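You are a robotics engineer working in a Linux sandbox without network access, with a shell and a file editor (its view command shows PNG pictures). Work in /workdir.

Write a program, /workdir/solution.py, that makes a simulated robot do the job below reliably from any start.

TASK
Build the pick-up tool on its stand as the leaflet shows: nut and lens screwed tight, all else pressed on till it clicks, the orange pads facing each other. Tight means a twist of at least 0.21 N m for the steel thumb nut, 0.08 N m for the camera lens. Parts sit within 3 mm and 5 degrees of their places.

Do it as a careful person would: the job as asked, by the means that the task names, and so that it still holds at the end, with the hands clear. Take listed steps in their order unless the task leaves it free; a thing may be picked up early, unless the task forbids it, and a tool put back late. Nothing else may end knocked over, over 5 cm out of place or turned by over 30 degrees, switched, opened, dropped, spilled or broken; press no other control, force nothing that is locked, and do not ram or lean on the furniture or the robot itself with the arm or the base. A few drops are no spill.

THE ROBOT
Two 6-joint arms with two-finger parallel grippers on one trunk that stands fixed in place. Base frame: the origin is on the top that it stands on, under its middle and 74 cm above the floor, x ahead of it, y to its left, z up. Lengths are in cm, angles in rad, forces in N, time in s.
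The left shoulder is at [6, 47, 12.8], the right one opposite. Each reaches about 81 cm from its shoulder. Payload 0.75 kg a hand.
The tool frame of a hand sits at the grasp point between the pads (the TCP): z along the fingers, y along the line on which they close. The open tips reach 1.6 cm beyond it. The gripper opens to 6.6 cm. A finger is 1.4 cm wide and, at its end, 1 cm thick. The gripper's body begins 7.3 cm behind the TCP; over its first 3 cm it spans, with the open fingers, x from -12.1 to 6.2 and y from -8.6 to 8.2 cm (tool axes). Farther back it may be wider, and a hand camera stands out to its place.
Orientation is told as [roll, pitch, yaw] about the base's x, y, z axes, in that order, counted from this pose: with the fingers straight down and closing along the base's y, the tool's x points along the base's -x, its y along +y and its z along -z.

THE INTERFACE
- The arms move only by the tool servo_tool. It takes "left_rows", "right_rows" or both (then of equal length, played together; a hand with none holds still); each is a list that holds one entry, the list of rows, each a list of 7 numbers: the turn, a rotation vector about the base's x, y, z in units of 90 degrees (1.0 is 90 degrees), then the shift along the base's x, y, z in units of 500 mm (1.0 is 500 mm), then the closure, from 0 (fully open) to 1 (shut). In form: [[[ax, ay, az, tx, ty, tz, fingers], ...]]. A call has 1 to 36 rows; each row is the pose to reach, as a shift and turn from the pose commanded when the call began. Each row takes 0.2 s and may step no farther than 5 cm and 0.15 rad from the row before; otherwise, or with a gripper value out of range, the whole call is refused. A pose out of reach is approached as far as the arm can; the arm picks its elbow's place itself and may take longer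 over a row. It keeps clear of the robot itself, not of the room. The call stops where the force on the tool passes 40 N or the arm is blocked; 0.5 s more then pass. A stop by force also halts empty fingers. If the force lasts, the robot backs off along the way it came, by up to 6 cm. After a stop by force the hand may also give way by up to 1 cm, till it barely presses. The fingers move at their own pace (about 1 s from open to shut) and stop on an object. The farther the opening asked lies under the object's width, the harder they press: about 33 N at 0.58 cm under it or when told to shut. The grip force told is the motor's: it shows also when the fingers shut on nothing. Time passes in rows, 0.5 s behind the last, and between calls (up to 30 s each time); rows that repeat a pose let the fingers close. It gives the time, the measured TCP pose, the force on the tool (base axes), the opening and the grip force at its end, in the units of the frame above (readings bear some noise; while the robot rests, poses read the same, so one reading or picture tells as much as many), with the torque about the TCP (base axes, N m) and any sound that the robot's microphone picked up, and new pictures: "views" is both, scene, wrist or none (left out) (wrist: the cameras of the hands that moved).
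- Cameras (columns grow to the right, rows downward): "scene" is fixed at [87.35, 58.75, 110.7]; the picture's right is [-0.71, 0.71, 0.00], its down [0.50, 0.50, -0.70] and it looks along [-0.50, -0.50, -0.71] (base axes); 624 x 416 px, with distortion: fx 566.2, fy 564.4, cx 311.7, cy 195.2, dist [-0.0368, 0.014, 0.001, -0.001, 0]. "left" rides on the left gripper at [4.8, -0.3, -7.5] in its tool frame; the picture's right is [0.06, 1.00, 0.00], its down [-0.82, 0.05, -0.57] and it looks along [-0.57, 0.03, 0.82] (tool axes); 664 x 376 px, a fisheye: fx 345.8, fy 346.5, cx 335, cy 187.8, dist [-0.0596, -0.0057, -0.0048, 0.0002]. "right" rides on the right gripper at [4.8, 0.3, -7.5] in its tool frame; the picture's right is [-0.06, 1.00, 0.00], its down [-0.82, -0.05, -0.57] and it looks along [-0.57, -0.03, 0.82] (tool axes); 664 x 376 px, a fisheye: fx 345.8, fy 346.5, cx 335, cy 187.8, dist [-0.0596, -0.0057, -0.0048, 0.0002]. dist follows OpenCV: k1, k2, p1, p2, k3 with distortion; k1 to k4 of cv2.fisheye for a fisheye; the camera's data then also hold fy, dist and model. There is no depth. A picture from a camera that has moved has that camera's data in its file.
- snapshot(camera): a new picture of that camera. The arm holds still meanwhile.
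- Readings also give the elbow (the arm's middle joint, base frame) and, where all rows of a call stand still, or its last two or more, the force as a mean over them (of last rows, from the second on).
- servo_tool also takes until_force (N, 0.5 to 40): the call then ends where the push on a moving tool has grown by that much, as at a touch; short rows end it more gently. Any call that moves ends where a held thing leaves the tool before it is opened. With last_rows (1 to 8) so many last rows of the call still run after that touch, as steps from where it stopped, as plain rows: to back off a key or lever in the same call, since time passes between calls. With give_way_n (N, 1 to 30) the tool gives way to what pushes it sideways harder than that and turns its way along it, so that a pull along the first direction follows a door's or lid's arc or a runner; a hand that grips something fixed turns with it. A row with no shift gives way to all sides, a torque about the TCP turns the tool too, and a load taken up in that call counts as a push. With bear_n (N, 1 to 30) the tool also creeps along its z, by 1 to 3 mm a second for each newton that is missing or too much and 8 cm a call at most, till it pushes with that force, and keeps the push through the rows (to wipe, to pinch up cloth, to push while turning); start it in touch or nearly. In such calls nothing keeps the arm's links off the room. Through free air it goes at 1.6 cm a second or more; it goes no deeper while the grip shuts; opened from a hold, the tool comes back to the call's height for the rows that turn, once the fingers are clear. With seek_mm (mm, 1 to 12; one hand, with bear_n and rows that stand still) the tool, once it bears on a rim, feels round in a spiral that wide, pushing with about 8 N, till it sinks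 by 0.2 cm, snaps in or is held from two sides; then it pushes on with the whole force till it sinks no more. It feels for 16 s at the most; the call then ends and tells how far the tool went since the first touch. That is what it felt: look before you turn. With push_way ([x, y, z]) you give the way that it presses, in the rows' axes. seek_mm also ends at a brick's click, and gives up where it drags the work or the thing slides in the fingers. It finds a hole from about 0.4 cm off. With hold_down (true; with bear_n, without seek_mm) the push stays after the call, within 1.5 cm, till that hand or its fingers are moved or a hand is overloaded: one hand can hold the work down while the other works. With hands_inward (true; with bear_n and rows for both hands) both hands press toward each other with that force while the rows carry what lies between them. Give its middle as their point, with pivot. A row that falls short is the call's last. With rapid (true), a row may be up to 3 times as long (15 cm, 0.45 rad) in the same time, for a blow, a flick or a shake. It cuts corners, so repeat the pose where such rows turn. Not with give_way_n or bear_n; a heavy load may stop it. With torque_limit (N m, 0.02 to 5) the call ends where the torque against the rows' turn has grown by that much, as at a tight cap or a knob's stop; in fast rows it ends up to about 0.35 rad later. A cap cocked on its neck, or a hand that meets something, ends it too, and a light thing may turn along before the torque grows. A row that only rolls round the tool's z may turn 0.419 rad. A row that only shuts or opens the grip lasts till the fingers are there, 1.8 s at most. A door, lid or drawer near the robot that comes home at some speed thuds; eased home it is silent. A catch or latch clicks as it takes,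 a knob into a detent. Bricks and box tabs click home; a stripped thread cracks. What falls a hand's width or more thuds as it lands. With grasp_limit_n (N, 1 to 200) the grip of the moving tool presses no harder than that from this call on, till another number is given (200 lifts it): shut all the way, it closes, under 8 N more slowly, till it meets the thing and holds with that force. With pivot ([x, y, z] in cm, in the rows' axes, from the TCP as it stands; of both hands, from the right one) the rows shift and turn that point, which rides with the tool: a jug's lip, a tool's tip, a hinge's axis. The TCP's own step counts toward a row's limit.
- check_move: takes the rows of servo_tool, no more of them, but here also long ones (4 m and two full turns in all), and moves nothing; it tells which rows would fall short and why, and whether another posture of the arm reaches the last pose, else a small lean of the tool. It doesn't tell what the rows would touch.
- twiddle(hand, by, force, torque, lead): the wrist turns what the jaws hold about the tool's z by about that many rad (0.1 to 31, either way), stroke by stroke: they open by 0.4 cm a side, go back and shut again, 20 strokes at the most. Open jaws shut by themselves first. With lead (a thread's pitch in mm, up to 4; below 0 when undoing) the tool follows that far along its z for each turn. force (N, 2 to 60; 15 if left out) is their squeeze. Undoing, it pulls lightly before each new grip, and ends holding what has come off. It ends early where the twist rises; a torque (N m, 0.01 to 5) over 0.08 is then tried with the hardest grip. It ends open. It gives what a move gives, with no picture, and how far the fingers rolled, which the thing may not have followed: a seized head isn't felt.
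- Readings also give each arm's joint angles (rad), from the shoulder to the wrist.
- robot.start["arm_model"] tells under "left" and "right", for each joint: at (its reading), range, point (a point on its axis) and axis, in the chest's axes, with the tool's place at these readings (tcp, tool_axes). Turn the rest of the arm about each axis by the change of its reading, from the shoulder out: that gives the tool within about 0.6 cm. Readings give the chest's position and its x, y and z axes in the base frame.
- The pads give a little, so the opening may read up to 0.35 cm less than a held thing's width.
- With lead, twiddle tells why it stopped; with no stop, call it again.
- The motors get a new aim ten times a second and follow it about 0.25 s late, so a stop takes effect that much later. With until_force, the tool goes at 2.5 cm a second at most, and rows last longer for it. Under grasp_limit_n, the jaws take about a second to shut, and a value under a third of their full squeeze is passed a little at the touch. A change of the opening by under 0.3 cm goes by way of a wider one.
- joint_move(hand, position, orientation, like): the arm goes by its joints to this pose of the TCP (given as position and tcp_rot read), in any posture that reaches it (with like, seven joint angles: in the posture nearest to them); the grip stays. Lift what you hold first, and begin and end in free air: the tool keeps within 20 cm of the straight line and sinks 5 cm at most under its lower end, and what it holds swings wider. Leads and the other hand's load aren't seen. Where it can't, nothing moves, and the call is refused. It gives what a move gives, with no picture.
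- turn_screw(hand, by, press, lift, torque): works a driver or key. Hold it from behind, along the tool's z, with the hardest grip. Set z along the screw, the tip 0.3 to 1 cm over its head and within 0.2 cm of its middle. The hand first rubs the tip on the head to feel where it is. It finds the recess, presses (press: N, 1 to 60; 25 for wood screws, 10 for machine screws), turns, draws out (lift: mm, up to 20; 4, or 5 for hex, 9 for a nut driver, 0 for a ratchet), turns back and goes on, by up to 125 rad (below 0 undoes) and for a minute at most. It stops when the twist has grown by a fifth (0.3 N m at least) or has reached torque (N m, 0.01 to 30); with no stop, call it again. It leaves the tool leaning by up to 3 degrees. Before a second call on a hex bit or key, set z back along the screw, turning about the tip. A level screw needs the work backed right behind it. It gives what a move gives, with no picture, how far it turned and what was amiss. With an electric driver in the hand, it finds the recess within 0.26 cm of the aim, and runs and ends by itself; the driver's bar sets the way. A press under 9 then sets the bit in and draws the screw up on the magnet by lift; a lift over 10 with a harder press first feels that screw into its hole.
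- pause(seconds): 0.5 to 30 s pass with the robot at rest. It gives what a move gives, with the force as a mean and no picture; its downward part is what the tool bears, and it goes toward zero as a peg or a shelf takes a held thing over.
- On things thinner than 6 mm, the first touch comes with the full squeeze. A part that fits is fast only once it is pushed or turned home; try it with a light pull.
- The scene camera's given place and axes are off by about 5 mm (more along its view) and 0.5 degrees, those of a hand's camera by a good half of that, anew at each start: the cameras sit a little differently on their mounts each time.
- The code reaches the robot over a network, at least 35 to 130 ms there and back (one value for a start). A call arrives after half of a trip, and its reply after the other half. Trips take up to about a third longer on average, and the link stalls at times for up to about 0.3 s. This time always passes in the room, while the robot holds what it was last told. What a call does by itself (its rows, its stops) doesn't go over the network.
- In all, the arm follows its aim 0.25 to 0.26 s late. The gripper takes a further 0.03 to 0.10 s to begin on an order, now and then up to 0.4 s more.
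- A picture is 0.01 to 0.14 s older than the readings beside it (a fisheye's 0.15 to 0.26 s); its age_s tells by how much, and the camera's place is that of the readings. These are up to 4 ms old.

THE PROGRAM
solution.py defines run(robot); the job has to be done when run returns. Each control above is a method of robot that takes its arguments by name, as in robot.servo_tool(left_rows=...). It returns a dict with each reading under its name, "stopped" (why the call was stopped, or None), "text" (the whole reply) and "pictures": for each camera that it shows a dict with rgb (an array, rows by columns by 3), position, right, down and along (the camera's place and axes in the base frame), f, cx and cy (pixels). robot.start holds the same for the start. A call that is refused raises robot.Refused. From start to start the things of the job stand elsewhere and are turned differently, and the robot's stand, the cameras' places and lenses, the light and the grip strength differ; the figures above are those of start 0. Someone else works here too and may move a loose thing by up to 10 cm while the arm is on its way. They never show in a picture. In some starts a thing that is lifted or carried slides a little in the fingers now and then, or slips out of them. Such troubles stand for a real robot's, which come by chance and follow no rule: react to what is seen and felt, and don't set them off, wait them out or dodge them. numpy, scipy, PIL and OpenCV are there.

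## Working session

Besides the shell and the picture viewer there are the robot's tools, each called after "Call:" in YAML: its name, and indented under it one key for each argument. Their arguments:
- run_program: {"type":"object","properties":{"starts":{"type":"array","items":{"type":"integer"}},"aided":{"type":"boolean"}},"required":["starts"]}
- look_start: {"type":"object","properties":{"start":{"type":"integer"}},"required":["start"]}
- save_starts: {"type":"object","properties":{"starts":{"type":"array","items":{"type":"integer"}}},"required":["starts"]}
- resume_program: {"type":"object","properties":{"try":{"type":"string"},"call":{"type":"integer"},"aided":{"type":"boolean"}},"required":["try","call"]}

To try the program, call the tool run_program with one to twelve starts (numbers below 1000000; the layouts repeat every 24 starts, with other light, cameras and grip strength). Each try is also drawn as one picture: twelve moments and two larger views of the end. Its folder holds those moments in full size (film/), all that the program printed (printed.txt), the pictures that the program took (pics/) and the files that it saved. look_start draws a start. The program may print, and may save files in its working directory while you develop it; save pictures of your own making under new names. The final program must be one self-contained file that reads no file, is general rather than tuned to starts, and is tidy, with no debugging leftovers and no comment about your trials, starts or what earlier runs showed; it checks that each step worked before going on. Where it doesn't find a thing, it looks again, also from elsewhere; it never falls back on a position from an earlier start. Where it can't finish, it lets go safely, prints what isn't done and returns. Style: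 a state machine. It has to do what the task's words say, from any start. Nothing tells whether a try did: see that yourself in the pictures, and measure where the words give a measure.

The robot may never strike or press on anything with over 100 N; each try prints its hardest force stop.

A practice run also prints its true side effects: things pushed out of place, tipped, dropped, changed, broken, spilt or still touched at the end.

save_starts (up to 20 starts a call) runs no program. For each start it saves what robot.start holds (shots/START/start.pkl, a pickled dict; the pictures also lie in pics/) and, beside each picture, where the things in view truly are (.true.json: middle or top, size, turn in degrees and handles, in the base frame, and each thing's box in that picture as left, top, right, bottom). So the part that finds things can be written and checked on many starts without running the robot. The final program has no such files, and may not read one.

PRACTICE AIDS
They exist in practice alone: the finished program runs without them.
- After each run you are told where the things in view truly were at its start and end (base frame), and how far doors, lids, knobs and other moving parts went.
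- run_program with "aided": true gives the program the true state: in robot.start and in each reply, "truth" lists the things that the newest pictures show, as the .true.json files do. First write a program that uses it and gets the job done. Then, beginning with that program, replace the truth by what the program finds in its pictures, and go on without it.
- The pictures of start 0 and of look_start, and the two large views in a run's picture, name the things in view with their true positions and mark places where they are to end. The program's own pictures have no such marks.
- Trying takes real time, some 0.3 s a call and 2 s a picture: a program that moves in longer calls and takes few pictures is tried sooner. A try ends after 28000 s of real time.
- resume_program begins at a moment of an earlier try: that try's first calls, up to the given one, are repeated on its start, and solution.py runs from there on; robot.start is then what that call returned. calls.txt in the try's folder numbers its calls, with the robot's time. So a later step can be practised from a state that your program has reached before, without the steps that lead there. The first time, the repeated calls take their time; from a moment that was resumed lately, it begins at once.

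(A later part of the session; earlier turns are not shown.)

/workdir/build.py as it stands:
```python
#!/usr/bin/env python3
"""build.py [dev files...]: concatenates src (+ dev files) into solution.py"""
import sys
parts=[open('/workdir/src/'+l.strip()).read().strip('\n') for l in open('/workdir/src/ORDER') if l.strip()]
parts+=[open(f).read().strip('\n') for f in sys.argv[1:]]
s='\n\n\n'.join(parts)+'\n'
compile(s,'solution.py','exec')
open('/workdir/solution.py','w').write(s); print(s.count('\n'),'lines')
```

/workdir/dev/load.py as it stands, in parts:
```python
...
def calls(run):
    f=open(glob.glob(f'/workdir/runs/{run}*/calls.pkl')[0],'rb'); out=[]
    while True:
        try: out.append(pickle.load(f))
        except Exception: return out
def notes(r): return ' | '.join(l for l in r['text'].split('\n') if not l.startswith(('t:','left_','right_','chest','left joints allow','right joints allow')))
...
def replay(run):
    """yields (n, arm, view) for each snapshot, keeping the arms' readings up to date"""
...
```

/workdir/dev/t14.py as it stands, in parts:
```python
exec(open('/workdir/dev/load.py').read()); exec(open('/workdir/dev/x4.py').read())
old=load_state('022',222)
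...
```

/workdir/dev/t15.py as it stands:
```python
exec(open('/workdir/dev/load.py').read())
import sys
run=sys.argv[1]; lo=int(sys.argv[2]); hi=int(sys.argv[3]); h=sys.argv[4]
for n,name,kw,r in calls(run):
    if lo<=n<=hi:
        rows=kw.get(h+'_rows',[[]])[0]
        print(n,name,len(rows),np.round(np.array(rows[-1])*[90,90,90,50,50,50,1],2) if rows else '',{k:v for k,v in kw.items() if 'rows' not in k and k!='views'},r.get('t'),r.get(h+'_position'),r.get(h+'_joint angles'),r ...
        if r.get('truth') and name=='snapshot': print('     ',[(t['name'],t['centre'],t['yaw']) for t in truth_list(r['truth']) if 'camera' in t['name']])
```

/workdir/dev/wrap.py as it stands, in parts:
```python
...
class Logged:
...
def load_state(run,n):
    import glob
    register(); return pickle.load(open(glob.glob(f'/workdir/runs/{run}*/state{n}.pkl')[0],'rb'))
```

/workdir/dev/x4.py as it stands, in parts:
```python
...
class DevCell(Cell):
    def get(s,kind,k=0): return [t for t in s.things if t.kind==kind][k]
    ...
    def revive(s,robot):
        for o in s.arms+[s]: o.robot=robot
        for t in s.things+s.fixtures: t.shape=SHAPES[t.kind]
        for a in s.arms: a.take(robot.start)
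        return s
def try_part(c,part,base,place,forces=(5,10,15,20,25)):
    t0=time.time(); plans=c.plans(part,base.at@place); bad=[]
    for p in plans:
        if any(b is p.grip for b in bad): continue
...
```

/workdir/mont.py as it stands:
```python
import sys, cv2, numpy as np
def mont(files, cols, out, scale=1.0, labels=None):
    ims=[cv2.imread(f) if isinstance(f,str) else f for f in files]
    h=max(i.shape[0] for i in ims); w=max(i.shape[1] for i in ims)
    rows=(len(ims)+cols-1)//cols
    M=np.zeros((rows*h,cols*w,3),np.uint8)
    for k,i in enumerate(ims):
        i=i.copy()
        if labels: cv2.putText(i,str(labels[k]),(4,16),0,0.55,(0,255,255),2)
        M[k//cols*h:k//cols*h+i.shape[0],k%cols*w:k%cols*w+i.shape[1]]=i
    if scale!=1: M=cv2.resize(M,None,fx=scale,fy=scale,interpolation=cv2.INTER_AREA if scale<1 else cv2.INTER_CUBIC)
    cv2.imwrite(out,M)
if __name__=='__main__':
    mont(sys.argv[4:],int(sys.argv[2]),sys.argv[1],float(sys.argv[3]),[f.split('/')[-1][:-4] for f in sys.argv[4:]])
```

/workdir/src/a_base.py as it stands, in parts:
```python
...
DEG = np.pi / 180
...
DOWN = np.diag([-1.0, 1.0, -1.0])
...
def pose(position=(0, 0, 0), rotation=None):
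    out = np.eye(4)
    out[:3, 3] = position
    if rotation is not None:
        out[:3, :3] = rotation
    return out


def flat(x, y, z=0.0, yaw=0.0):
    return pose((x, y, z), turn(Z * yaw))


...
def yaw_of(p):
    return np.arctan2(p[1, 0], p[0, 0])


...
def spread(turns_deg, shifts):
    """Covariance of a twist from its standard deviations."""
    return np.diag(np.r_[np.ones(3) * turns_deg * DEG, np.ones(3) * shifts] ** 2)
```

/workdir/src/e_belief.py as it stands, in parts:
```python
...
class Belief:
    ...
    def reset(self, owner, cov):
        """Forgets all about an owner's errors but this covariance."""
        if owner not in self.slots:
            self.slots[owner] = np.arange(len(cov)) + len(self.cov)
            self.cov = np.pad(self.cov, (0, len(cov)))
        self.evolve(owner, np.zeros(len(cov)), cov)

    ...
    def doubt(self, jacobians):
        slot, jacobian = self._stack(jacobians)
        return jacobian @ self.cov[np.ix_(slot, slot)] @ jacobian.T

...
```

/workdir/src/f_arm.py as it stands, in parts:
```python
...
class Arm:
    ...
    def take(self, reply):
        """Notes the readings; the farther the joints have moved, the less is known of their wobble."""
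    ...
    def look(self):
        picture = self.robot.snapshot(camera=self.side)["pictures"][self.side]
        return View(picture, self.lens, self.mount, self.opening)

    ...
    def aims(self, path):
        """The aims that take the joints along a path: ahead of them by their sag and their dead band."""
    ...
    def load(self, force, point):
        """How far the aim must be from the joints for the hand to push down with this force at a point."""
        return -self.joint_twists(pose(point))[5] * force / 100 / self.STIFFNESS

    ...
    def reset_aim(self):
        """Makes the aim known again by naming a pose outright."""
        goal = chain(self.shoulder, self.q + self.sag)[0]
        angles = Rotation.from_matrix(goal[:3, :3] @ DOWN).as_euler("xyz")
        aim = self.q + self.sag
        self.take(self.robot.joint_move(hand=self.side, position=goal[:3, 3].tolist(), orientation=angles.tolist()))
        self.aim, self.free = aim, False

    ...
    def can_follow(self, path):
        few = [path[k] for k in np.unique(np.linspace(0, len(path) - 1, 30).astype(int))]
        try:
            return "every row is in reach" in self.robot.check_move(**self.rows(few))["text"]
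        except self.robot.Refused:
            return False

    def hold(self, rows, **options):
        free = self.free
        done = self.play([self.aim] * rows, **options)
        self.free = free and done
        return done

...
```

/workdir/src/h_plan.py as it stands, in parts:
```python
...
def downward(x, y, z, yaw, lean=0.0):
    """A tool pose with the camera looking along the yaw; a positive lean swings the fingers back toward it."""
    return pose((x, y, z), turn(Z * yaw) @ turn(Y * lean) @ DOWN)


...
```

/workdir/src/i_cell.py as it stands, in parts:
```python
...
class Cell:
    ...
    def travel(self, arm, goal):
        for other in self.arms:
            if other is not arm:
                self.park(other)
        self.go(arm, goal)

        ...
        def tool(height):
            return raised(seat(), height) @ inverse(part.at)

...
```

Call:
resume_program:
  try: "029_start2"
  call: 442
  aided: true

```text
start 2: the program crashed; ended at 734 s after 6 calls; force stops 0; side effects: none; picture: runs/031_start2/film.png
truly, at the start (base frame, cm): adapter plate middle [4.2, 18.1, 1.2], turned -98.0 degrees; steel thumb nut middle [34.8, -1.5, 1.0], turned 118.0 degrees; red air coupling middle [36.9, -11.4, 1.3], turned 116.0 degrees; blue air coupling middle [27.9, 16.1, 1.3], turned 130.0 degrees; black camera middle [41.3, 19.1, 2.5], turned -55.0 degrees; camera lens middle [27.8, 5.3, 1.8], turned -47.0 degrees; ring light middle [16.6, 23.7, 0.8], turned -102.0 degrees; white diffuser middle [19.2, 13.9, 0.6], turned -22.0 degrees; gripper body middle [1.0, -15.8, 2.0], turned 166.0 degrees; vacuum block middle [24.9, -1.9, 3.1], turned 93.0 degrees; gripper finger middle [25.2, -39.0, 2.2], turned 92.0 degrees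; suction cup middle [9.3, -34.0, 1.0], turned -90.0 degrees; gripper finger middle [12.2, -22.7, 2.2], turned -109.0 degrees; suction cup middle [36.0, -40.1, 1.0], turned 149.0 degrees; leaflet middle [50.8, -7.9, 13.3], turned -88.0 degrees; finger rest middle [14.2, -31.0, 0.7], turned -90.0 degrees
truly, at the end (base frame, cm): adapter plate middle [12.6, -6.0, 5.5], turned -88.0 degrees; steel thumb nut middle [12.7, -6.0, 7.6], turned 177.0 degrees; red air coupling middle [8.8, -3.6, 6.4], turned -92.0 degrees; blue air coupling middle [8.9, -6.9, 6.4], turned 164.0 degrees; black camera middle [12.5, 0.6, 7.6], turned -178.0 degrees; camera lens middle [12.5, 0.6, 11.3], turned -16.0 degrees; ring light middle [16.6, 23.7, 0.8], turned -102.0 degrees; white diffuser middle [19.2, 13.9, 0.6], turned -22.0 degrees; gripper body middle [11.0, -12.3, 7.2], turned 92.0 degrees; vacuum block middle [16.1, -12.2, 8.2], turned 92.0 degrees; suction cup middle [9.3, -34.0, 1.0], turned -90.0 degrees; gripper finger middle [12.2, -22.7, 2.2], turned -109.0 degrees; suction cup middle [36.0, -40.1, 1.0], turned 149.0 degrees; finger rest middle [14.2, -31.0, 0.7], turned -90.0 degrees; leaflet middle [50.8, -7.9, 13.3], turned -88.0 degrees
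[ 0.01 -0.03  0.02 -0.01 -0.03  0.69]
[ 0.07 -0.06  0.04 -0.   -0.    0.1 ]
refused 0
PART cup [ 10.05 -33.1 ] right cost 7.52 yaw 30 1 lean 24 plan time 4.3
Traceback (most recent call last):
  File "solution.py", line 1195, in run
    try_part(c,c.get('cup',0),vac,flat(1.6,0,5.39),(3,6,9,12,16,20))
    ~~~~~~~~^^^^^^^^^^^^^^^^^^^^^^^^^^^^^^^^^^^^^^^^^^^^^^^^^^^^^^^^
  File "solution.py", line 1172, in try_part
    c.pick(part,p); print('  width',a.opening)
    ~~~~~~^^^^^^^^
  File "solution.py", line 1066, in pick
    self.travel(arm, raised(part.at @ plan.grip, clear + 4))
    ~~~~~~~~~~~^^^^^^^^^^^^^^^^^^^^^^^^^^^^^^^^^^^^^^^^^^^^^
  File "solution.py", line 1009, in travel
    self.go(arm, goal)
    ~~~~~~~^^^^^^^^^^^
  File "solution.py", line 1016, in go
    raise Trouble(f"the {arm.side} arm stopped on its way")
<run_path>.Trouble: the right arm stopped on its way
```

```bash
cd /workdir && python3 dev/t15.py 031 442 450 right; grep -n "right" runs/026_start2/calls.txt | tail -5 | cut -c1-200; python3 dev/t15.py 026 340 367 right | cut -c1-220 | tail -32
```

```text
442 start 0  {} 724.9 [29.75, -40.95, 21.91] [0.251, -0.382, 0.0, 1.984, -0.002, 1.531, 0.206] 3.72 taken
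443 joint_move 0  {'hand': 'left', 'position': [12.26, 1.080000000000012, 16.909999999999997], 'orientation': [0.02600000000000019, 0.03799999999999981, 0.43100000000000005]} 725.8 [29.75, -40.95, 21.91] [0.251, -0.382, 0.0, 1.984, -0.002, 1.531, 0.206] 3.72 
444 check_move 0  {} None None None None every row is in reach
445 servo_tool 0  {} 731.3 [29.75, -40.95, 21.91] [0.251, -0.382, 0.0, 1.984, -0.002, 1.531, 0.206] 3.72 
446 check_move 14 [ -6.92  23.67  30.12 -17.92   6.87 -20.48   0.45] {} None None None None every row is in reach
447 check_move 10 [ -6.88  23.67  30.   -17.92   6.91 -15.11   0.  ] {} None None None None every row is in reach
448 servo_tool 12 [ -8.49  22.64  28.57 -19.44   6.3  -15.29   0.  ] {} 734.2 [15.33, -33.51, 9.71] [0.827, -0.344, 0.0, 2.412, 0.117, 1.363, 0.346] 6.59 right hand out of reach, approached as far as the arm can: row 9 (row 9: the arm would meet the robot's body; short by 1.3 cm and 0.035 rad) | stops so far: 1 | stopped in row 9 (right hand): the arm 
342 servo_tool 2 [0.   0.   0.   0.   0.   0.   0.45] {} 538.1 [10.76, -11.91, 8.31] [1.442, 0.08, 0.0, 1.974, -0.01, 1.063, -0.155] 3.62 
343 servo_tool 9 [ 1.38 -0.34 -0.45  0.17 -0.06  5.29  0.45] {} 540.4 [11.04, -11.81, 13.32] [1.436, 0.007, 0.0, 1.885, -0.014, 1.203, -0.154] 3.62 
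344 snapshot 0  {'camera': 'right'} None None None None taken
      [('black camera', [41.3, 19.1, 2.5], -55.0), ('camera lens', [27.8, 5.3, 1.8], -47.0)]
345 servo_tool 20 [ -0.     2.72 -90.67  17.01 -28.05   8.07   0.45] {} 546.3 [28.27, -39.47, 22.36] [0.335, -0.431, 0.0, 2.011, -0.01, 1.531, 0.314] 3.62 
346 servo_tool 0  {} 552.1 [28.23, -39.5, 22.32] [0.335, -0.433, 0.0, 2.012, -0.01, 1.531, 0.314] 3.62 
347 snapshot 0  {'camera': 'left'} None None None None taken
      [('black camera', [41.3, 19.1, 2.5], -55.0), ('camera lens', [27.8, 5.3, 1.8], -47.0)]
348 servo_tool 0  {} 554.0 [28.22, -39.51, 22.31] [0.333, -0.433, 0.0, 2.012, -0.01, 1.531, 0.314] 3.62 
349 snapshot 0  {'camera': 'left'} None None None None taken
      [('black camera', [41.3, 19.1, 2.5], -55.0), ('camera lens', [27.8, 5.3, 1.8], -47.0)]
350 servo_tool 0  {} 558.0 [28.21, -39.53, 22.28] [0.333, -0.433, 0.0, 2.012, -0.01, 1.532, 0.314] 3.62 
351 servo_tool 0  {'grasp_limit_n': 200} 559.2 [28.2, -39.53, 22.28] [0.333, -0.433, 0.0, 2.012, -0.01, 1.532, 0.314] 3.62 
352 servo_tool 0  {} 560.8 [28.2, -39.54, 22.28] [0.333, -0.433, 0.0, 2.014, -0.01, 1.532, 0.314] 3.62 
353 servo_tool 0  {} 566.5 [28.19, -39.55, 22.27] [0.333, -0.435, 0.0, 2.014, -0.01, 1.532, 0.316] 3.62 
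354 snapshot 0  {'camera': 'left'} None None None None taken
      [('black camera', [12.5, 0.6, 11.6], -179.0), ('camera lens', [27.8, 5.3, 1.8], -47.0)]
355 servo_tool 0  {} 569.7 [28.18, -39.56, 22.27] [0.332, -0.435, 0.0, 2.014, -0.01, 1.532, 0.316] 3.62 
356 snapshot 0  {'camera': 'left'} None None None None taken
      [('black camera', [12.6, 0.3, 9.6], -179.0), ('camera lens', [27.8, 5.3, 1.8], -47.0)]
357 servo_tool 0  {} 573.1 [28.18, -39.57, 22.27] [0.332, -0.435, 0.0, 2.014, -0.009, 1.532, 0.316] 3.62 
358 servo_tool 0  {} 575.8 [28.18, -39.57, 22.27] [0.332, -0.435, 0.0, 2.014, -0.009, 1.532, 0.316] 3.62 
359 servo_tool 0  {} 577.2 [28.18, -39.58, 22.27] [0.332, -0.435, 0.0, 2.014, -0.009, 1.532, 0.316] 3.62 heard: snap
360 servo_tool 0  {} 578.5 [28.18, -39.58, 22.27] [0.332, -0.435, 0.0, 2.014, -0.009, 1.532, 0.316] 3.62 
361 servo_tool 0  {} 580.0 [28.17, -39.58, 22.27] [0.332, -0.435, 0.0, 2.014, -0.009, 1.532, 0.316] 3.62 
362 servo_tool 0  {} 581.4 [28.17, -39.58, 22.27] [0.332, -0.435, 0.0, 2.014, -0.009, 1.532, 0.316] 3.62 
363 servo_tool 0  {} 582.8 [28.17, -39.58, 22.27] [0.332, -0.435, 0.0, 2.014, -0.009, 1.532, 0.316] 3.62 
364 servo_tool 0  {} 583.9 [28.17, -39.58, 22.27] [0.332, -0.435, 0.0, 2.014, -0.009, 1.532, 0.316] 3.62 
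365 servo_tool 0  {} 585.1 [28.17, -39.58, 22.28] [0.332, -0.435, 0.0, 2.014, -0.009, 1.532, 0.316] 3.62 
366 servo_tool 0  {} 587.5 [28.17, -39.58, 22.28] [0.332, -0.435, 0.0, 2.014, -0.009, 1.532, 0.316] 3.62 
367 snapshot 0  {'camera': 'left'} None None None None taken
      [('black camera', [12.5, 0.6, 7.6], -179.0), ('camera lens', [27.8, 5.3, 1.8], -47.0)]
```

```bash
cd /workdir && python3 - <<'EOF'
exec(open('/workdir/dev/load.py').read())
for run in ('027','028','029'):
    last=None
    for n,name,kw,r in calls(run):
        if 'right_joint angles' in r:
            q=np.array(r['right_joint angles'])
            if last is None or np.abs(q-last).max()>.004: print(run,n,name,[k for k in kw],q*1000,r['right_position'],notes(r)[:100]); last=q
EOF
```

```text
027 366 start [] [ 253. -379.    0. 1984.   -3. 1531.  206.] [29.81, -40.91, 21.85] 
028 385 start [] [ 251. -380.    0. 1984.   -3. 1531.  206.] [29.78, -40.93, 21.88] 
029 432 start [] [ 251. -380.    0. 1984.   -2. 1531.  206.] [29.77, -40.94, 21.9] 
029 444 servo_tool ['right_rows', 'views'] [ 824. -344.    0. 2407.  115. 1367.  340.] [15.45, -33.5, 9.83] right hand out of reach, approached as far as the arm can: row 9 (row 9: the arm would meet the robo
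```

```bash
cd /workdir && python3 - <<'EOF'
p='src/f_arm.py'; s=open(p).read()
s=s.replace("few = [path[k] for k in","few = [path[k] + self.sag for k in")
open(p,'w').write(s)
p='dev/x4.py'; s=open(p).read()
s=s.replace("""        for a in s.arms: a.take(robot.start)
""","""        for a in s.arms: a.take(robot.start)
        for a in s.arms:
            if np.abs(a.aim-a.q).max()>.045:
                print('resync',a.side,a.aim-a.q); a.sag=np.array([0,-.02,.005,0,-.015,0]); a.lead=np.zeros(6); a.reset_aim(); a.hold(2); a.free=True
""")
open(p,'w').write(s)
EOF
cat > dev/x3a.py <<'EOF'
class Dev: pass
def run(robot):
    robot=Logged(robot,442); c=load_state('029',442).revive(robot)
    vac=c.get('vacuum block'); gb=c.get('gripper body')
    try_part(c,c.get('cup',0),vac,flat(1.6,0,5.39),(3,6,9,12,16,20))
    try_part(c,c.get('cup',1),vac,flat(-1.6,0,5.39),(3,6,9,12,16,20))
EOF
python3 build.py dev/wrap.py dev/x4.py dev/x3a.py
```

```text
1197 lines
```

Call:
resume_program:
  try: "029_start2"
  call: 442
  aided: true

```text
start 2: the program crashed; ended at 739 s after 10 calls; force stops 0; side effects: none; picture: runs/032_start2/film.png
truly, at the start (base frame, cm): adapter plate middle [4.2, 18.1, 1.2], turned -98.0 degrees; steel thumb nut middle [34.8, -1.5, 1.0], turned 118.0 degrees; red air coupling middle [36.9, -11.4, 1.3], turned 116.0 degrees; blue air coupling middle [27.9, 16.1, 1.3], turned 130.0 degrees; black camera middle [41.3, 19.1, 2.5], turned -55.0 degrees; camera lens middle [27.8, 5.3, 1.8], turned -47.0 degrees; ring light middle [16.6, 23.7, 0.8], turned -102.0 degrees; white diffuser middle [19.2, 13.9, 0.6], turned -22.0 degrees; gripper body middle [1.0, -15.8, 2.0], turned 166.0 degrees; vacuum block middle [24.9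, -1.9, 3.1], turned 93.0 degrees; gripper finger middle [25.2, -39.0, 2.2], turned 92.0 degrees; suction cup middle [9.3, -34.0, 1.0], turned -90.0 degrees; gripper finger middle [12.2, -22.7, 2.2], turned -109.0 degrees; suction cup middle [36.0, -40.1, 1.0], turned 149.0 degrees; leaflet middle [50.8, -7.9, 13.3], turned -88.0 degrees; finger rest middle [14.2, -31.0, 0.7], turned -90.0 degrees
truly, at the end (base frame, cm): adapter plate middle [12.6, -6.0, 5.5], turned -88.0 degrees; steel thumb nut middle [12.7, -6.0, 7.6], turned 177.0 degrees; red air coupling middle [8.8, -3.6, 6.4], turned -92.0 degrees; blue air coupling middle [8.9, -6.9, 6.4], turned 164.0 degrees; black camera middle [12.5, 0.6, 7.6], turned -178.0 degrees; camera lens middle [12.5, 0.6, 11.3], turned -16.0 degrees; ring light middle [16.6, 23.7, 0.8], turned -102.0 degrees; white diffuser middle [19.2, 13.9, 0.6], turned -22.0 degrees; gripper body middle [11.0, -12.3, 7.2], turned 92.0 degrees; vacuum block middle [16.1, -12.2, 8.2], turned 92.0 degrees; gripper finger middle [25.2, -39.0, 2.2], turned 92.0 degrees; suction cup middle [9.3, -34.0, 1.0], turned -90.0 degrees; gripper finger middle [12.2, -22.7, 2.2], turned -109.0 degrees; suction cup middle [36.0, -40.1, 1.0], turned 149.0 degrees; finger rest middle [14.2, -31.0, 0.7], turned -90.0 degrees
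resync left [ 0.   -0.03  0.02 -0.01 -0.03  0.69]
resync right [ 0.07 -0.06  0.04 -0.   -0.    0.1 ]
refused 0
PART cup [ 10.05 -33.1 ] right cost 7.52 yaw 30 1 lean 24 plan time 4.9
  see 452 rest:0.49 cup:0.07 
Traceback (most recent call last):
  File "solution.py", line 1196, in run
    try_part(c,c.get('cup',0),vac,flat(1.6,0,5.39),(3,6,9,12,16,20))
    ~~~~~~~~^^^^^^^^^^^^^^^^^^^^^^^^^^^^^^^^^^^^^^^^^^^^^^^^^^^^^^^^
  File "solution.py", line 1175, in try_part
    c.pick(part,p); print('  width',a.opening)
    ~~~~~~^^^^^^^^
  File "solution.py", line 1068, in pick
    raise Trouble(f"the {part.kind} is not where it was")
<run_path>.Trouble: the cup is not where it was
```

```bash
cd /workdir && ls runs/032_start2/pics | tail -3; python3 - <<'EOF'
exec(open('/workdir/dev/load.py').read())
exec(open('/workdir/dev/x4.py').read())
c=load_state('029',442)
for t in c.things: print(t.kind,t.at[:3,3],np.sqrt(np.diag(c.belief.doubt({t:np.eye(6)})))[3:])
for a in c.arms: print(a.offsets/DEG)
EOF
cp runs/032_start2/pics/$(ls runs/032_start2/pics | grep png | tail -1) v/a.png
```

```text
510_left.png
520_right.json
520_right.png
stand [12.66 -5.92 -0.  ] [0.02 0.02 0.  ]
plate [12.59 -5.96  4.34] [0.02 0.02 0.01]
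rest [ 13.86 -31.1   -0.  ] [0.06 0.05 0.  ]
vacuum block [ 16.03 -12.07   5.11] [0.03 0.03 0.03]
ring light [16.93 23.83  0.  ] [0.03 0.04 0.  ]
diffuser [19.43 13.92  0.  ] [0.03 0.03 0.  ]
gripper body [ 10.89 -12.22   5.16] [0.03 0.03 0.02]
camera [12.54  0.64  4.94] [0.03 0.03 0.04]
finger [ 24.75 -39.43  -0.  ] [0.08 0.08 0.  ]
finger [ 12.   -22.51   0.  ] [0.03 0.04 0.  ]
lens [12.51  0.65  9.4 ] [0.15 0.15 0.15]
nut [12.63 -5.92  6.75] [0.02 0.02 0.02]
red coupling [ 8.76 -3.41  5.12] [0.03 0.03 0.02]
blue coupling [ 8.79 -6.8   5.1 ] [0.03 0.03 0.02]
cup [ 10.05 -33.1   -0.  ] [0.11 0.12 0.  ]
cup [ 36.  -40.1   0. ] [1. 1. 0.]
[-0.96 -0.11 -0.12  1.19 -1.45 -5.99]
[-0.76  0.04 -0.35  0.45  1.69  0.11]
```

View /workdir/v/a.png

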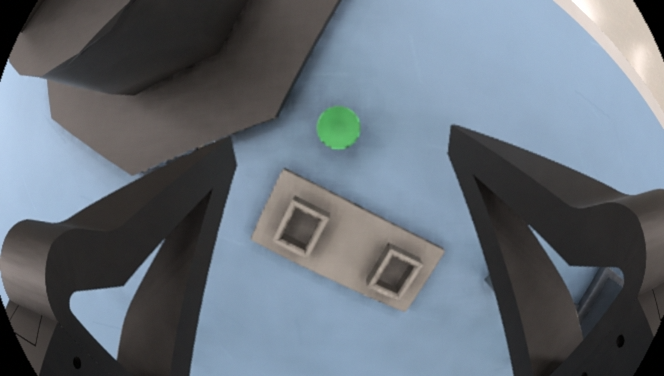

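```bash
cd /workdir && cat > dev/x3a.py <<'EOF'
class Dev: pass
def run(robot):
    robot=Logged(robot,442); c=load_state('029',442).revive(robot)
    for t,xy in ((c.get('cup',0),(9.3,-34)),(c.get('cup',1),(36,-40.1)),(c.get('rest'),(14.2,-31)),(c.get('finger',0),(25.2,-39.15))):
        t.at[:2,3]=xy; c.belief.reset(t,spread([0,0,3],[.3,.3,0]))
    vac=c.get('vacuum block'); gb=c.get('gripper body')
    try_part(c,c.get('cup',0),vac,flat(1.6,0,5.39),(3,6,9,12,16,20))
    try_part(c,c.get('cup',1),vac,flat(-1.6,0,5.39),(3,6,9,12,16,20))
EOF
python3 build.py dev/wrap.py dev/x4.py dev/x3a.py
```

```text
1199 lines
```

Call:
resume_program:
  try: "029_start2"
  call: 442
  aided: true

```text
start 2: the program ran to its end; ended at 800 s after 48 calls; force stops 0; side effects: none; picture: runs/033_start2/film.png
truly, at the start (base frame, cm): adapter plate middle [4.2, 18.1, 1.2], turned -98.0 degrees; steel thumb nut middle [34.8, -1.5, 1.0], turned 118.0 degrees; red air coupling middle [36.9, -11.4, 1.3], turned 116.0 degrees; blue air coupling middle [27.9, 16.1, 1.3], turned 130.0 degrees; black camera middle [41.3, 19.1, 2.5], turned -55.0 degrees; camera lens middle [27.8, 5.3, 1.8], turned -47.0 degrees; ring light middle [16.6, 23.7, 0.8], turned -102.0 degrees; white diffuser middle [19.2, 13.9, 0.6], turned -22.0 degrees; gripper body middle [1.0, -15.8, 2.0], turned 166.0 degrees; vacuum block middle [24.9, -1.9, 3.1], turned 93.0 degrees; gripper finger middle [25.2, -39.0, 2.2], turned 92.0 degrees; suction cup middle [9.3, -34.0, 1.0], turned -90.0 degrees; gripper finger middle [12.2, -22.7, 2.2], turned -109.0 degrees; suction cup middle [36.0, -40.1, 1.0], turned 149.0 degrees; leaflet middle [50.8, -7.9, 13.3], turned -88.0 degrees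; finger rest middle [14.2, -31.0, 0.7], turned -90.0 degrees
truly, at the end (base frame, cm): adapter plate middle [12.6, -6.0, 5.5], turned -88.0 degrees; steel thumb nut middle [12.7, -6.0, 7.6], turned 177.0 degrees; red air coupling middle [8.8, -3.6, 6.4], turned -92.0 degrees; blue air coupling middle [8.9, -6.9, 6.4], turned 164.0 degrees; black camera middle [12.5, 0.6, 7.6], turned -178.0 degrees; camera lens middle [12.5, 0.6, 11.3], turned -16.0 degrees; ring light middle [16.6, 23.7, 0.8], turned -102.0 degrees; white diffuser middle [19.2, 13.9, 0.6], turned -22.0 degrees; gripper body middle [11.0, -12.3, 7.2], turned 92.0 degrees; vacuum block middle [16.1, -12.2, 8.2], turned 92.0 degrees; gripper finger middle [25.2, -39.0, 2.2], turned 92.0 degrees; suction cup middle [16.1, -10.6, 11.5], turned -133.0 degrees; gripper finger middle [12.2, -22.7, 2.2], turned -109.0 degrees; suction cup middle [16.1, -13.8, 11.6], turned -100.0 degrees; finger rest middle [14.2, -31.0, 0.7], turned -90.0 degrees; leaflet middle [50.8, -7.9, 13.3], turned -88.0 degrees
resync left [ 0.   -0.03  0.02 -0.01 -0.03  0.69]
resync right [ 0.07 -0.06  0.04 -0.   -0.    0.1 ]
refused 0
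PART cup [  9.3 -34. ] right cost 7.55 yaw 45 1 lean 24 plan time 4.3
  see 452 rest:0.50 cup:0.75 fing:0.90 
  see 454 rest:0.53 cup:0.67 
  width 1.59
  see 460 cup:0.78 stan:0.77 plat:0.75 grip:0.71 came:0.60 lens:0.56 vacu:0.64 nut:0.84 fing:0.80 red :0.85 blue:0.78 SLID [-1.57 -0.07  0.5 ] [ 0.92  0.86 -0.02]
  see 462 cup:0.64 stan:0.72 plat:0.75 rest:0.54 grip:0.73 came:0.60 lens:0.56 vacu:0.46 nut:0.81 fing:0.75 red :0.83 blue:0.76 
  over #463 t=756.1 [ 0.6  0.5  8.  -0.1 -0.1  0.2] F [4.5 7.7 1.7] lag [  5 -19  -5   0   2   3] w 1.59 
== saved at call 463 time 31
  down #464 t=758.4 [ 0.3 -0.   3.4  0.3 -0.  -0.2] F [-0.6  1.4  2.9] lag [ 3 -4 -4  7  0 -4] w 1.59 
  push3 #465 t=759.7 [-0.6  1.5  0.2  0.4 -0.6  0.1] F [ 0.2 -0.3  3.8] lag [ 2 -6 -1 -3  0 -2] w 1.59 
  push6 #466 t=761.1 [-0.7  1.5 -2.4  0.7 -1.1  0.7] F [-0.4  3.2  4.1] lag [ -4  -4   0 -10   5   0] w 1.59 heard: snap
  see 470 stan:0.18 plat:0.76 grip:0.70 came:0.70 lens:0.58 vacu:0.61 nut:0.86 cup:0.80 fing:0.76 red :0.84 blue:0.78 
    truth [('suction cup', [16.0, -10.6, 11.6], -133.0, 0, [10.6, 12.5]), ('suction cup', [36.0, -40.1, 1.0], 149.0, 0, [0.0, 1.9])]
  seated at [-0.21  0.43 -1.31] [ 0.3  -0.1   0.07]
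== saved at call 470 time 43
refused 0
PART cup [ 36.  -40.1] right cost 2.67 yaw -91 46 lean 0 plan time 1.2
  see 474 cup:0.72 fing:0.78 
  see 476 cup:0.73 fing:0.74 
  width 1.62
  see 482 cup:0.77 stan:0.50 plat:0.60 grip:0.63 came:0.46 vacu:0.65 nut:0.80 red :0.85 blue:0.79 
  see 484 cup:0.79 stan:0.47 plat:0.61 grip:0.58 came:0.46 vacu:0.67 nut:0.83 red :0.82 blue:0.82 
  over #485 t=793.4 [ 0.7 -1.8 10.3  0.1  0.1  0.5] F [0.7 2.8 3.3] lag [ 2 -3 -7  4  2 -1] w 1.61 
== saved at call 485 time 69
  down #486 t=796.1 [-0.7  0.8  0.9 -0.1 -0.1 -0.2] F [0.8 2.5 3.8] lag [-4 -3 -1  0 -3  5] w 1.61 heard: snap
  see 490 stan:0.21 plat:0.61 grip:0.62 came:0.43 vacu:0.73 nut:0.75 cup:0.71 red :0.82 blue:0.85 
    truth [('suction cup', [16.1, -10.6, 11.5], -133.0, 0, [10.5, 12.4]), ('suction cup', [16.1, -13.8, 11.6], -100.0, 0, [10.6, 12.5])]
  seated at [-0.7   0.68 -0.19] [-0.65 -0.61 -0.18]
== saved at call 490 time 78
```

```bash
cd /workdir && cat > dev/x3a.py <<'EOF'
class Dev: pass
def run(robot):
    robot=Logged(robot,490); c=load_state('033',490).revive(robot)
    vac=c.get('vacuum block'); gb=c.get('gripper body'); lens=c.get('lens'); ring=c.get('ring light')
    try_part(c,c.get('finger',0),gb,flat(-1.6,0,4.0),(3,6,9,12,16,20))
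    try_part(c,c.get('finger',1),gb,flat(1.6,0,4.0,np.pi),(3,6,9,12,16,20))
    try_part(c,ring,lens,flat(0,0,2.09),(3,6,9,12,16,20))
    try_part(c,c.get('diffuser'),ring,flat(0,0,.9),(3,6,9,12,16,20))
EOF
python3 build.py dev/wrap.py dev/x4.py dev/x3a.py
```

```text
1199 lines
```

Call:
resume_program:
  try: "033_start2"
  call: 489
  aided: true

```text
start 2: the program ran to its end; ended at 947 s after 87 calls; force stops 0; side effects: none; picture: runs/034_start2/film.png
truly, at the start (base frame, cm): adapter plate middle [4.2, 18.1, 1.2], turned -98.0 degrees; steel thumb nut middle [34.8, -1.5, 1.0], turned 118.0 degrees; red air coupling middle [36.9, -11.4, 1.3], turned 116.0 degrees; blue air coupling middle [27.9, 16.1, 1.3], turned 130.0 degrees; black camera middle [41.3, 19.1, 2.5], turned -55.0 degrees; camera lens middle [27.8, 5.3, 1.8], turned -47.0 degrees; ring light middle [16.6, 23.7, 0.8], turned -102.0 degrees; white diffuser middle [19.2, 13.9, 0.6], turned -22.0 degrees; gripper body middle [1.0, -15.8, 2.0], turned 166.0 degrees; vacuum block middle [24.9, -1.9, 3.1], turned 93.0 degrees; gripper finger middle [25.2, -39.0, 2.2], turned 92.0 degrees; suction cup middle [9.3, -34.0, 1.0], turned -90.0 degrees; gripper finger middle [12.2, -22.7, 2.2], turned -109.0 degrees; suction cup middle [36.0, -40.1, 1.0], turned 149.0 degrees; leaflet middle [50.8, -7.9, 13.3], turned -88.0 degrees; finger rest middle [14.2, -31.0, 0.7], turned -90.0 degrees
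truly, at the end (base frame, cm): adapter plate middle [12.6, -6.0, 5.5], turned -88.0 degrees; steel thumb nut middle [12.7, -6.0, 7.6], turned 177.0 degrees; red air coupling middle [8.8, -3.6, 6.4], turned -92.0 degrees; blue air coupling middle [8.9, -6.9, 6.4], turned 164.0 degrees; black camera middle [12.5, 0.6, 7.6], turned -178.0 degrees; camera lens middle [12.5, 0.6, 11.3], turned -16.0 degrees; ring light middle [12.5, 0.6, 12.4], turned -14.0 degrees; white diffuser middle [12.5, 0.6, 13.0], turned -44.0 degrees; gripper body middle [11.0, -12.3, 7.2], turned 92.0 degrees; vacuum block middle [16.1, -12.2, 8.2], turned 92.0 degrees; gripper finger middle [11.1, -13.8, 11.4], turned 92.0 degrees; suction cup middle [16.1, -10.6, 11.6], turned -135.0 degrees; gripper finger middle [11.0, -10.9, 11.4], turned -88.0 degrees; suction cup middle [15.9, -13.9, 11.7], turned -98.0 degrees; finger rest middle [14.2, -31.0, 0.7], turned -90.0 degrees; leaflet middle [50.8, -7.9, 13.3], turned -88.0 degrees
ripper finger', [11.1, -13.8, 11.4], 92.0, 0, [9.2, 13.6]), ('gripper finger', [11.0, -10.9, 11.4], -88.0, 0, [9.2, 13.6])]
  seated at [-0.17 -0.61  0.26] [-0.19  0.04  1.07]
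== saved at call 532 time 103
refused 0
PART ring light [16.92 23.85] left cost 5.92 yaw -87 1 lean 0 plan time 6.7
  see 538 ring:0.65 diff:0.75 
  see 540 ring:0.59 diff:0.73 
  width 5.51
  see 546 ring:0.50 stan:0.68 plat:0.68 diff:0.59 grip:0.52 came:0.62 lens:0.40 vacu:0.70 nut:0.81 cup:0.33 cup:0.23 fing:0.66 fing:0.68 
  see 548 ring:0.50 stan:0.25 plat:0.62 diff:0.53 grip:0.50 came:0.63 lens:0.28 vacu:0.66 nut:0.80 cup:0.25 cup:0.25 fing:0.64 fing:0.69 
  over #549 t=900.6 [ 0.8  1.7 13.7 -0.1 -0.3 -0. ] F [  2.2 -10.    1.4] lag [ -5 -24  -6  -2   0   5] w 5.51 
== saved at call 549 time 157
  down #550 t=903.8 [-0.2 -0.2  5.7 -0.2  0.5 -0.2] F [ 2.1 -1.7  8. ] lag [-4 -1 -2 -8 -4 -3] w 5.51 
  push3 #551 t=905.2 [-0.5  0.5  3.4  0.1  0.3 -0.1] F [0.5 4.5 8.3] lag [-6  2 -3 -6 -1 -4] w 5.51 
  push6 #552 t=906.5 [-0.5  0.6  2.8  0.1  0.3 -0.1] F [0.6 5.3 8.7] lag [-6  7 -1 -6  1 -4] w 5.51 
  push9 #553 t=907.9 [-0.3  0.6 -0.7  0.3 -0.2  0. ] F [0.3 6.7 7.6] lag [-7  3  6 -7 -1 -2] w 5.51 heard: snap
  see 557 stan:0.37 plat:0.65 ring:0.63 diff:0.48 grip:0.50 came:0.39 lens:0.39 vacu:0.48 nut:0.74 cup:0.00 cup:0.21 fing:0.57 fing:0.69 red :0.68 blue:0.78 
    truth [('ring light', [12.4, 0.5, 12.4], -14.0, 1, [11.5, 13.2])]
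  seated at [-0.53  0.46 -1.1 ] [0.2  0.63 0.04]
== saved at call 557 time 184
refused 0
PART diffuser [19.42 13.94] left cost 5.77 yaw 23 1 lean 0 plan time 5.6
  see 561 diff:0.72 
  see 563 diff:0.77 
  width 5.67
  see 569 diff:0.69 stan:0.69 plat:0.69 ring:0.59 grip:0.53 came:0.23 lens:0.25 vacu:0.63 nut:0.79 cup:0.34 cup:0.21 fing:0.64 fing:0.68 
  see 571 diff:0.71 stan:0.67 plat:0.60 ring:0.62 grip:0.50 came:0.37 lens:0.26 vacu:0.53 nut:0.77 cup:0.00 cup:0.11 fing:0.62 fing:0.72 red :0.69 blue:0.76 
  over #572 t=940.9 [-0.6 -1.2  9.4  0.1  0.3 -0.4] F [-0.2 -5.8  3. ] lag [  3 -16   0   1  -2   0] w 5.67 
== saved at call 572 time 228
  down #573 t=943.4 [-0.3  0.6  1.3 -0.2  0.1  0.3] F [-0.7  5.   1.7] lag [ 4 -7 -4  5  0 -5] w 5.67 heard: snap
  see 577 stan:0.74 plat:0.62 ring:0.13 diff:0.76 grip:0.51 came:0.22 lens:0.11 vacu:0.53 nut:0.79 cup:0.02 cup:0.14 fing:0.60 fing:0.68 blue:0.75 
    truth [('white diffuser', [12.5, 0.6, 13.0], -44.0, 1, [12.4, 13.6])]
  seated at [-0.13  0.45  0.95] [ 0.17 -0.26  0.44]
== saved at call 577 time 244
```

```bash
cd /workdir && head -42 runs/034_start2/printed.txt | cut -c1-240
```

```text
refused 0
PART finger [ 24.8  -39.29] right cost 3.16 yaw 92 91 lean 0 plan time 0.4
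  see 494 fing:0.79 
  see 496 fing:0.75 
  width 1.35
  see 502 fing:0.80 stan:0.24 plat:0.60 grip:0.67 came:0.56 lens:0.53 vacu:0.63 nut:0.93 cup:0.27 cup:0.10 
  see 504 fing:0.76 stan:0.16 plat:0.60 grip:0.63 came:0.52 lens:0.57 vacu:0.59 nut:0.80 cup:0.07 cup:0.11 
  over #505 t=824.5 [ 1.6  1.3 12.1 -0.1 -0.4  0.1] F [0.7 1.1 2.8] lag [ 3 -6 -1  1 -4  8] w 1.35 
== saved at call 505 time 32
  down #506 t=827.5 [ 0.5 -0.3  0.8 -0.2  0.2  0.1] F [0.9 1.3 4.4] lag [ 2 -4 -1 -3 -2  7] w 1.35 
  push3 #507 t=828.9 [ 0.5  0.3 -0.8 -0.1  0.1  0. ] F [ 0.6 -2.4  4.9] lag [ 1 -4  1 -2  0  4] w 1.35 heard: snap
  see 511 stan:0.16 plat:0.60 grip:0.56 came:0.49 lens:0.54 vacu:0.65 nut:0.81 cup:0.08 cup:0.15 fing:0.75 red :0.83 blue:0.86 
    truth [('gripper finger', [11.1, -13.7, 11.4], 91.0, 0, [9.2, 13.6]), ('gripper finger', [12.2, -22.7, 2.2], -109.0, 0, [0.0, 4.4])]
  seated at [ 0.29  0.16 -0.29] [0.3  0.07 0.07]
== saved at call 511 time 48
refused 0
PART finger [ 12.01 -22.5 ] right cost 9.44 yaw 71 91 lean 24 plan time 1.4
  see 515 stan:0.28 plat:0.56 grip:0.61 came:0.37 lens:0.59 vacu:0.58 nut:0.72 cup:0.64 cup:0.23 fing:0.62 fing:0.81 
  see 517 stan:0.32 plat:0.54 vacu:0.60 cup:0.71 cup:0.39 fing:0.75 
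  width 1.32
  see 523 fing:0.74 stan:0.54 plat:0.72 grip:0.46 came:0.40 lens:0.59 vacu:0.74 nut:0.83 cup:0.81 cup:0.07 fing:0.84 red :0.85 blue:0.84 
  see 525 fing:0.71 stan:0.42 plat:0.79 grip:0.54 came:0.00 lens:0.56 vacu:0.79 nut:0.80 cup:0.77 cup:0.13 fing:0.69 red :0.65 blue:0.79 
  over #526 t=858.2 [ 1.4  2.  14.  -0.1 -0.1 -0.3] F [0.4 0.9 3.6] lag [  3  -4  -1   0 -10   5] w 1.32 
== saved at call 526 time 85
  down #527 t=861.4 [-1.  -1.3  1.5  0.1  0.1  0. ] F [1.2 0.9 4.1] lag [  7  -4   4   6 -13  -9] w 1.32 
  push3 #528 t=862.8 [-0.8 -1.1  0.1  0.3 -0.2  0.6] F [0.2 2.1 3.7] lag [8 1 2 0 2 5] w 1.32 heard: snap
  see 532 stan:0.37 plat:0.80 grip:0.59 came:0.67 lens:0.54 vacu:0.73 nut:0.81 cup:0.80 cup:0.09 fing:0.82 fing:0.79 red :0.83 blue:0.83 
    truth [('gripper finger', [11.1, -13.8, 11.4], 92.0, 0, [9.2, 13.6]), ('gripper finger', [11.0, -10.9, 11.4], -88.0, 0, [9.2, 13.6])]
  seated at [-0.17 -0.61  0.26] [-0.19  0.04  1.07]
== saved at call 532 time 103
refused 0
PART ring light [16.92 23.85] left cost 5.92 yaw -87 1 lean 0 plan time 6.7
  see 538 ring:0.65 diff:0.75 
  see 540 ring:0.59 diff:0.73 
  width 5.51
  see 546 ring:0.50 stan:0.68 plat:0.68 diff:0.59 grip:0.52 came:0.62 lens:0.40 vacu:0.70 nut:0.81 cup:0.33 cup:0.23 fing:0.66 fing:0.68 
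  see 548 ring:0.50 stan:0.25 plat:0.62 diff:0.53 grip:0.50 came:0.63 lens:0.28 vacu:0.66 nut:0.80 cup:0.25 cup:0.25 fing:0.64 fing:0.69 
  over #549 t=900.6 [ 0.8  1.7 13.7 -0.1 -0.3 -0. ] F [  2.2 -10.    1.4] lag [ -5 -24  -6  -2   0   5] w 5.51 
== saved at call 549 time 157
  down #550 t=903.8 [-0.2 -0.2  5.7 -0.2  0.5 -0.2] F [ 2.1 -1.7  8. ] lag [-4 -1 -2 -8 -4 -3] w 5.51 
  push3 #551 t=905.2 [-0.5  0.5  3.4  0.1  0.3 -0.1] F [0.5 4.5 8.3] lag [-6  2 -3 -6 -1 -4] w 5.51 
  push6 #552 t=906.5 [-0.5  0.6  2.8  0.1  0.3 -0.1] F [0.6 5.3 8.7] lag [-6  7 -1 -6  1 -4] w 5.51 
```

View /workdir/runs/034_start2/film.png

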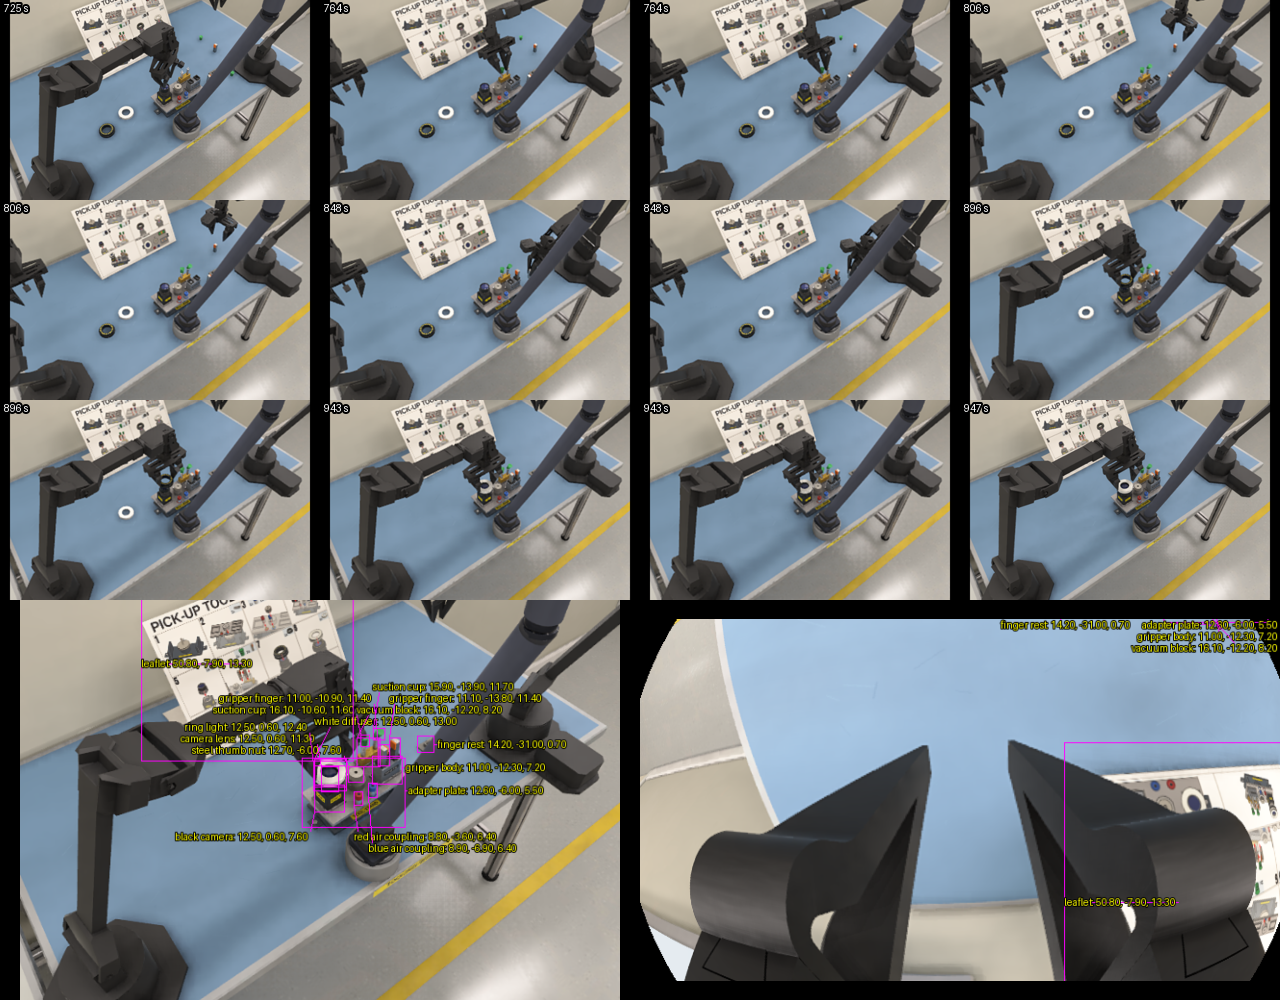

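```bash
cd /workdir
cat > dev/x6.py <<'EOF'
def run(robot):
    robot=Logged(robot); c=Cell(robot)
    for a in c.arms:
        a.look()
    for a in c.arms[::-1]:
        s=a.sign
        for x,y,z,yaw,lean in ((26,36,26,-20,12),(36,24,26,0,12),(36,8,24,-60,12),(22,12,24,-100,5),(13,14,24,-90,5),(12,30,24,-90,12)):
            try: c.travel(a,downward(x,y*s,z,yaw*s*DEG,lean*DEG)); a.look()
            except Trouble as e: print(e,x,y)
EOF
python3 - <<'EOF'
exec(open('/workdir/dev/load.py').read())
B,arms,g=replay('008'); ims=[]
for n,a,v in g:
    print(n,a.side,a.tool[:3,3],round(np.degrees(yaw_of(a.tool@pose((0,0,0),DOWN))))); ims.append(cv2.resize(v.rgb[...,::-1],None,fx=.7,fy=.7,interpolation=cv2.INTER_AREA))
ims=ims[:12]
cv2.imwrite('/workdir/v/a.png',np.vstack([np.hstack(ims[i:i+3]) for i in range(0,12,3)]))
EOF
```

```text
3 left [13.92 22.17 22.09] -80
5 left [17.86 25.07 21.7 ] -10
7 left [32.17 17.84 21.66] 65
10 left [32.92 19.91 22.12] -165
12 left [23.88 11.08 17.72] -125
14 left [13.03 10.11 16.4 ] -90
66 right [ 14.23 -22.08  21.85] 80
68 right [ 17.91 -25.1   22.03] 10
70 right [ 32.09 -18.09  21.57] -65
73 right [ 33.09 -19.84  22.01] 165
75 right [ 24.17 -10.98  17.72] 126
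77 right [ 12.89 -10.08  16.29] 89
```

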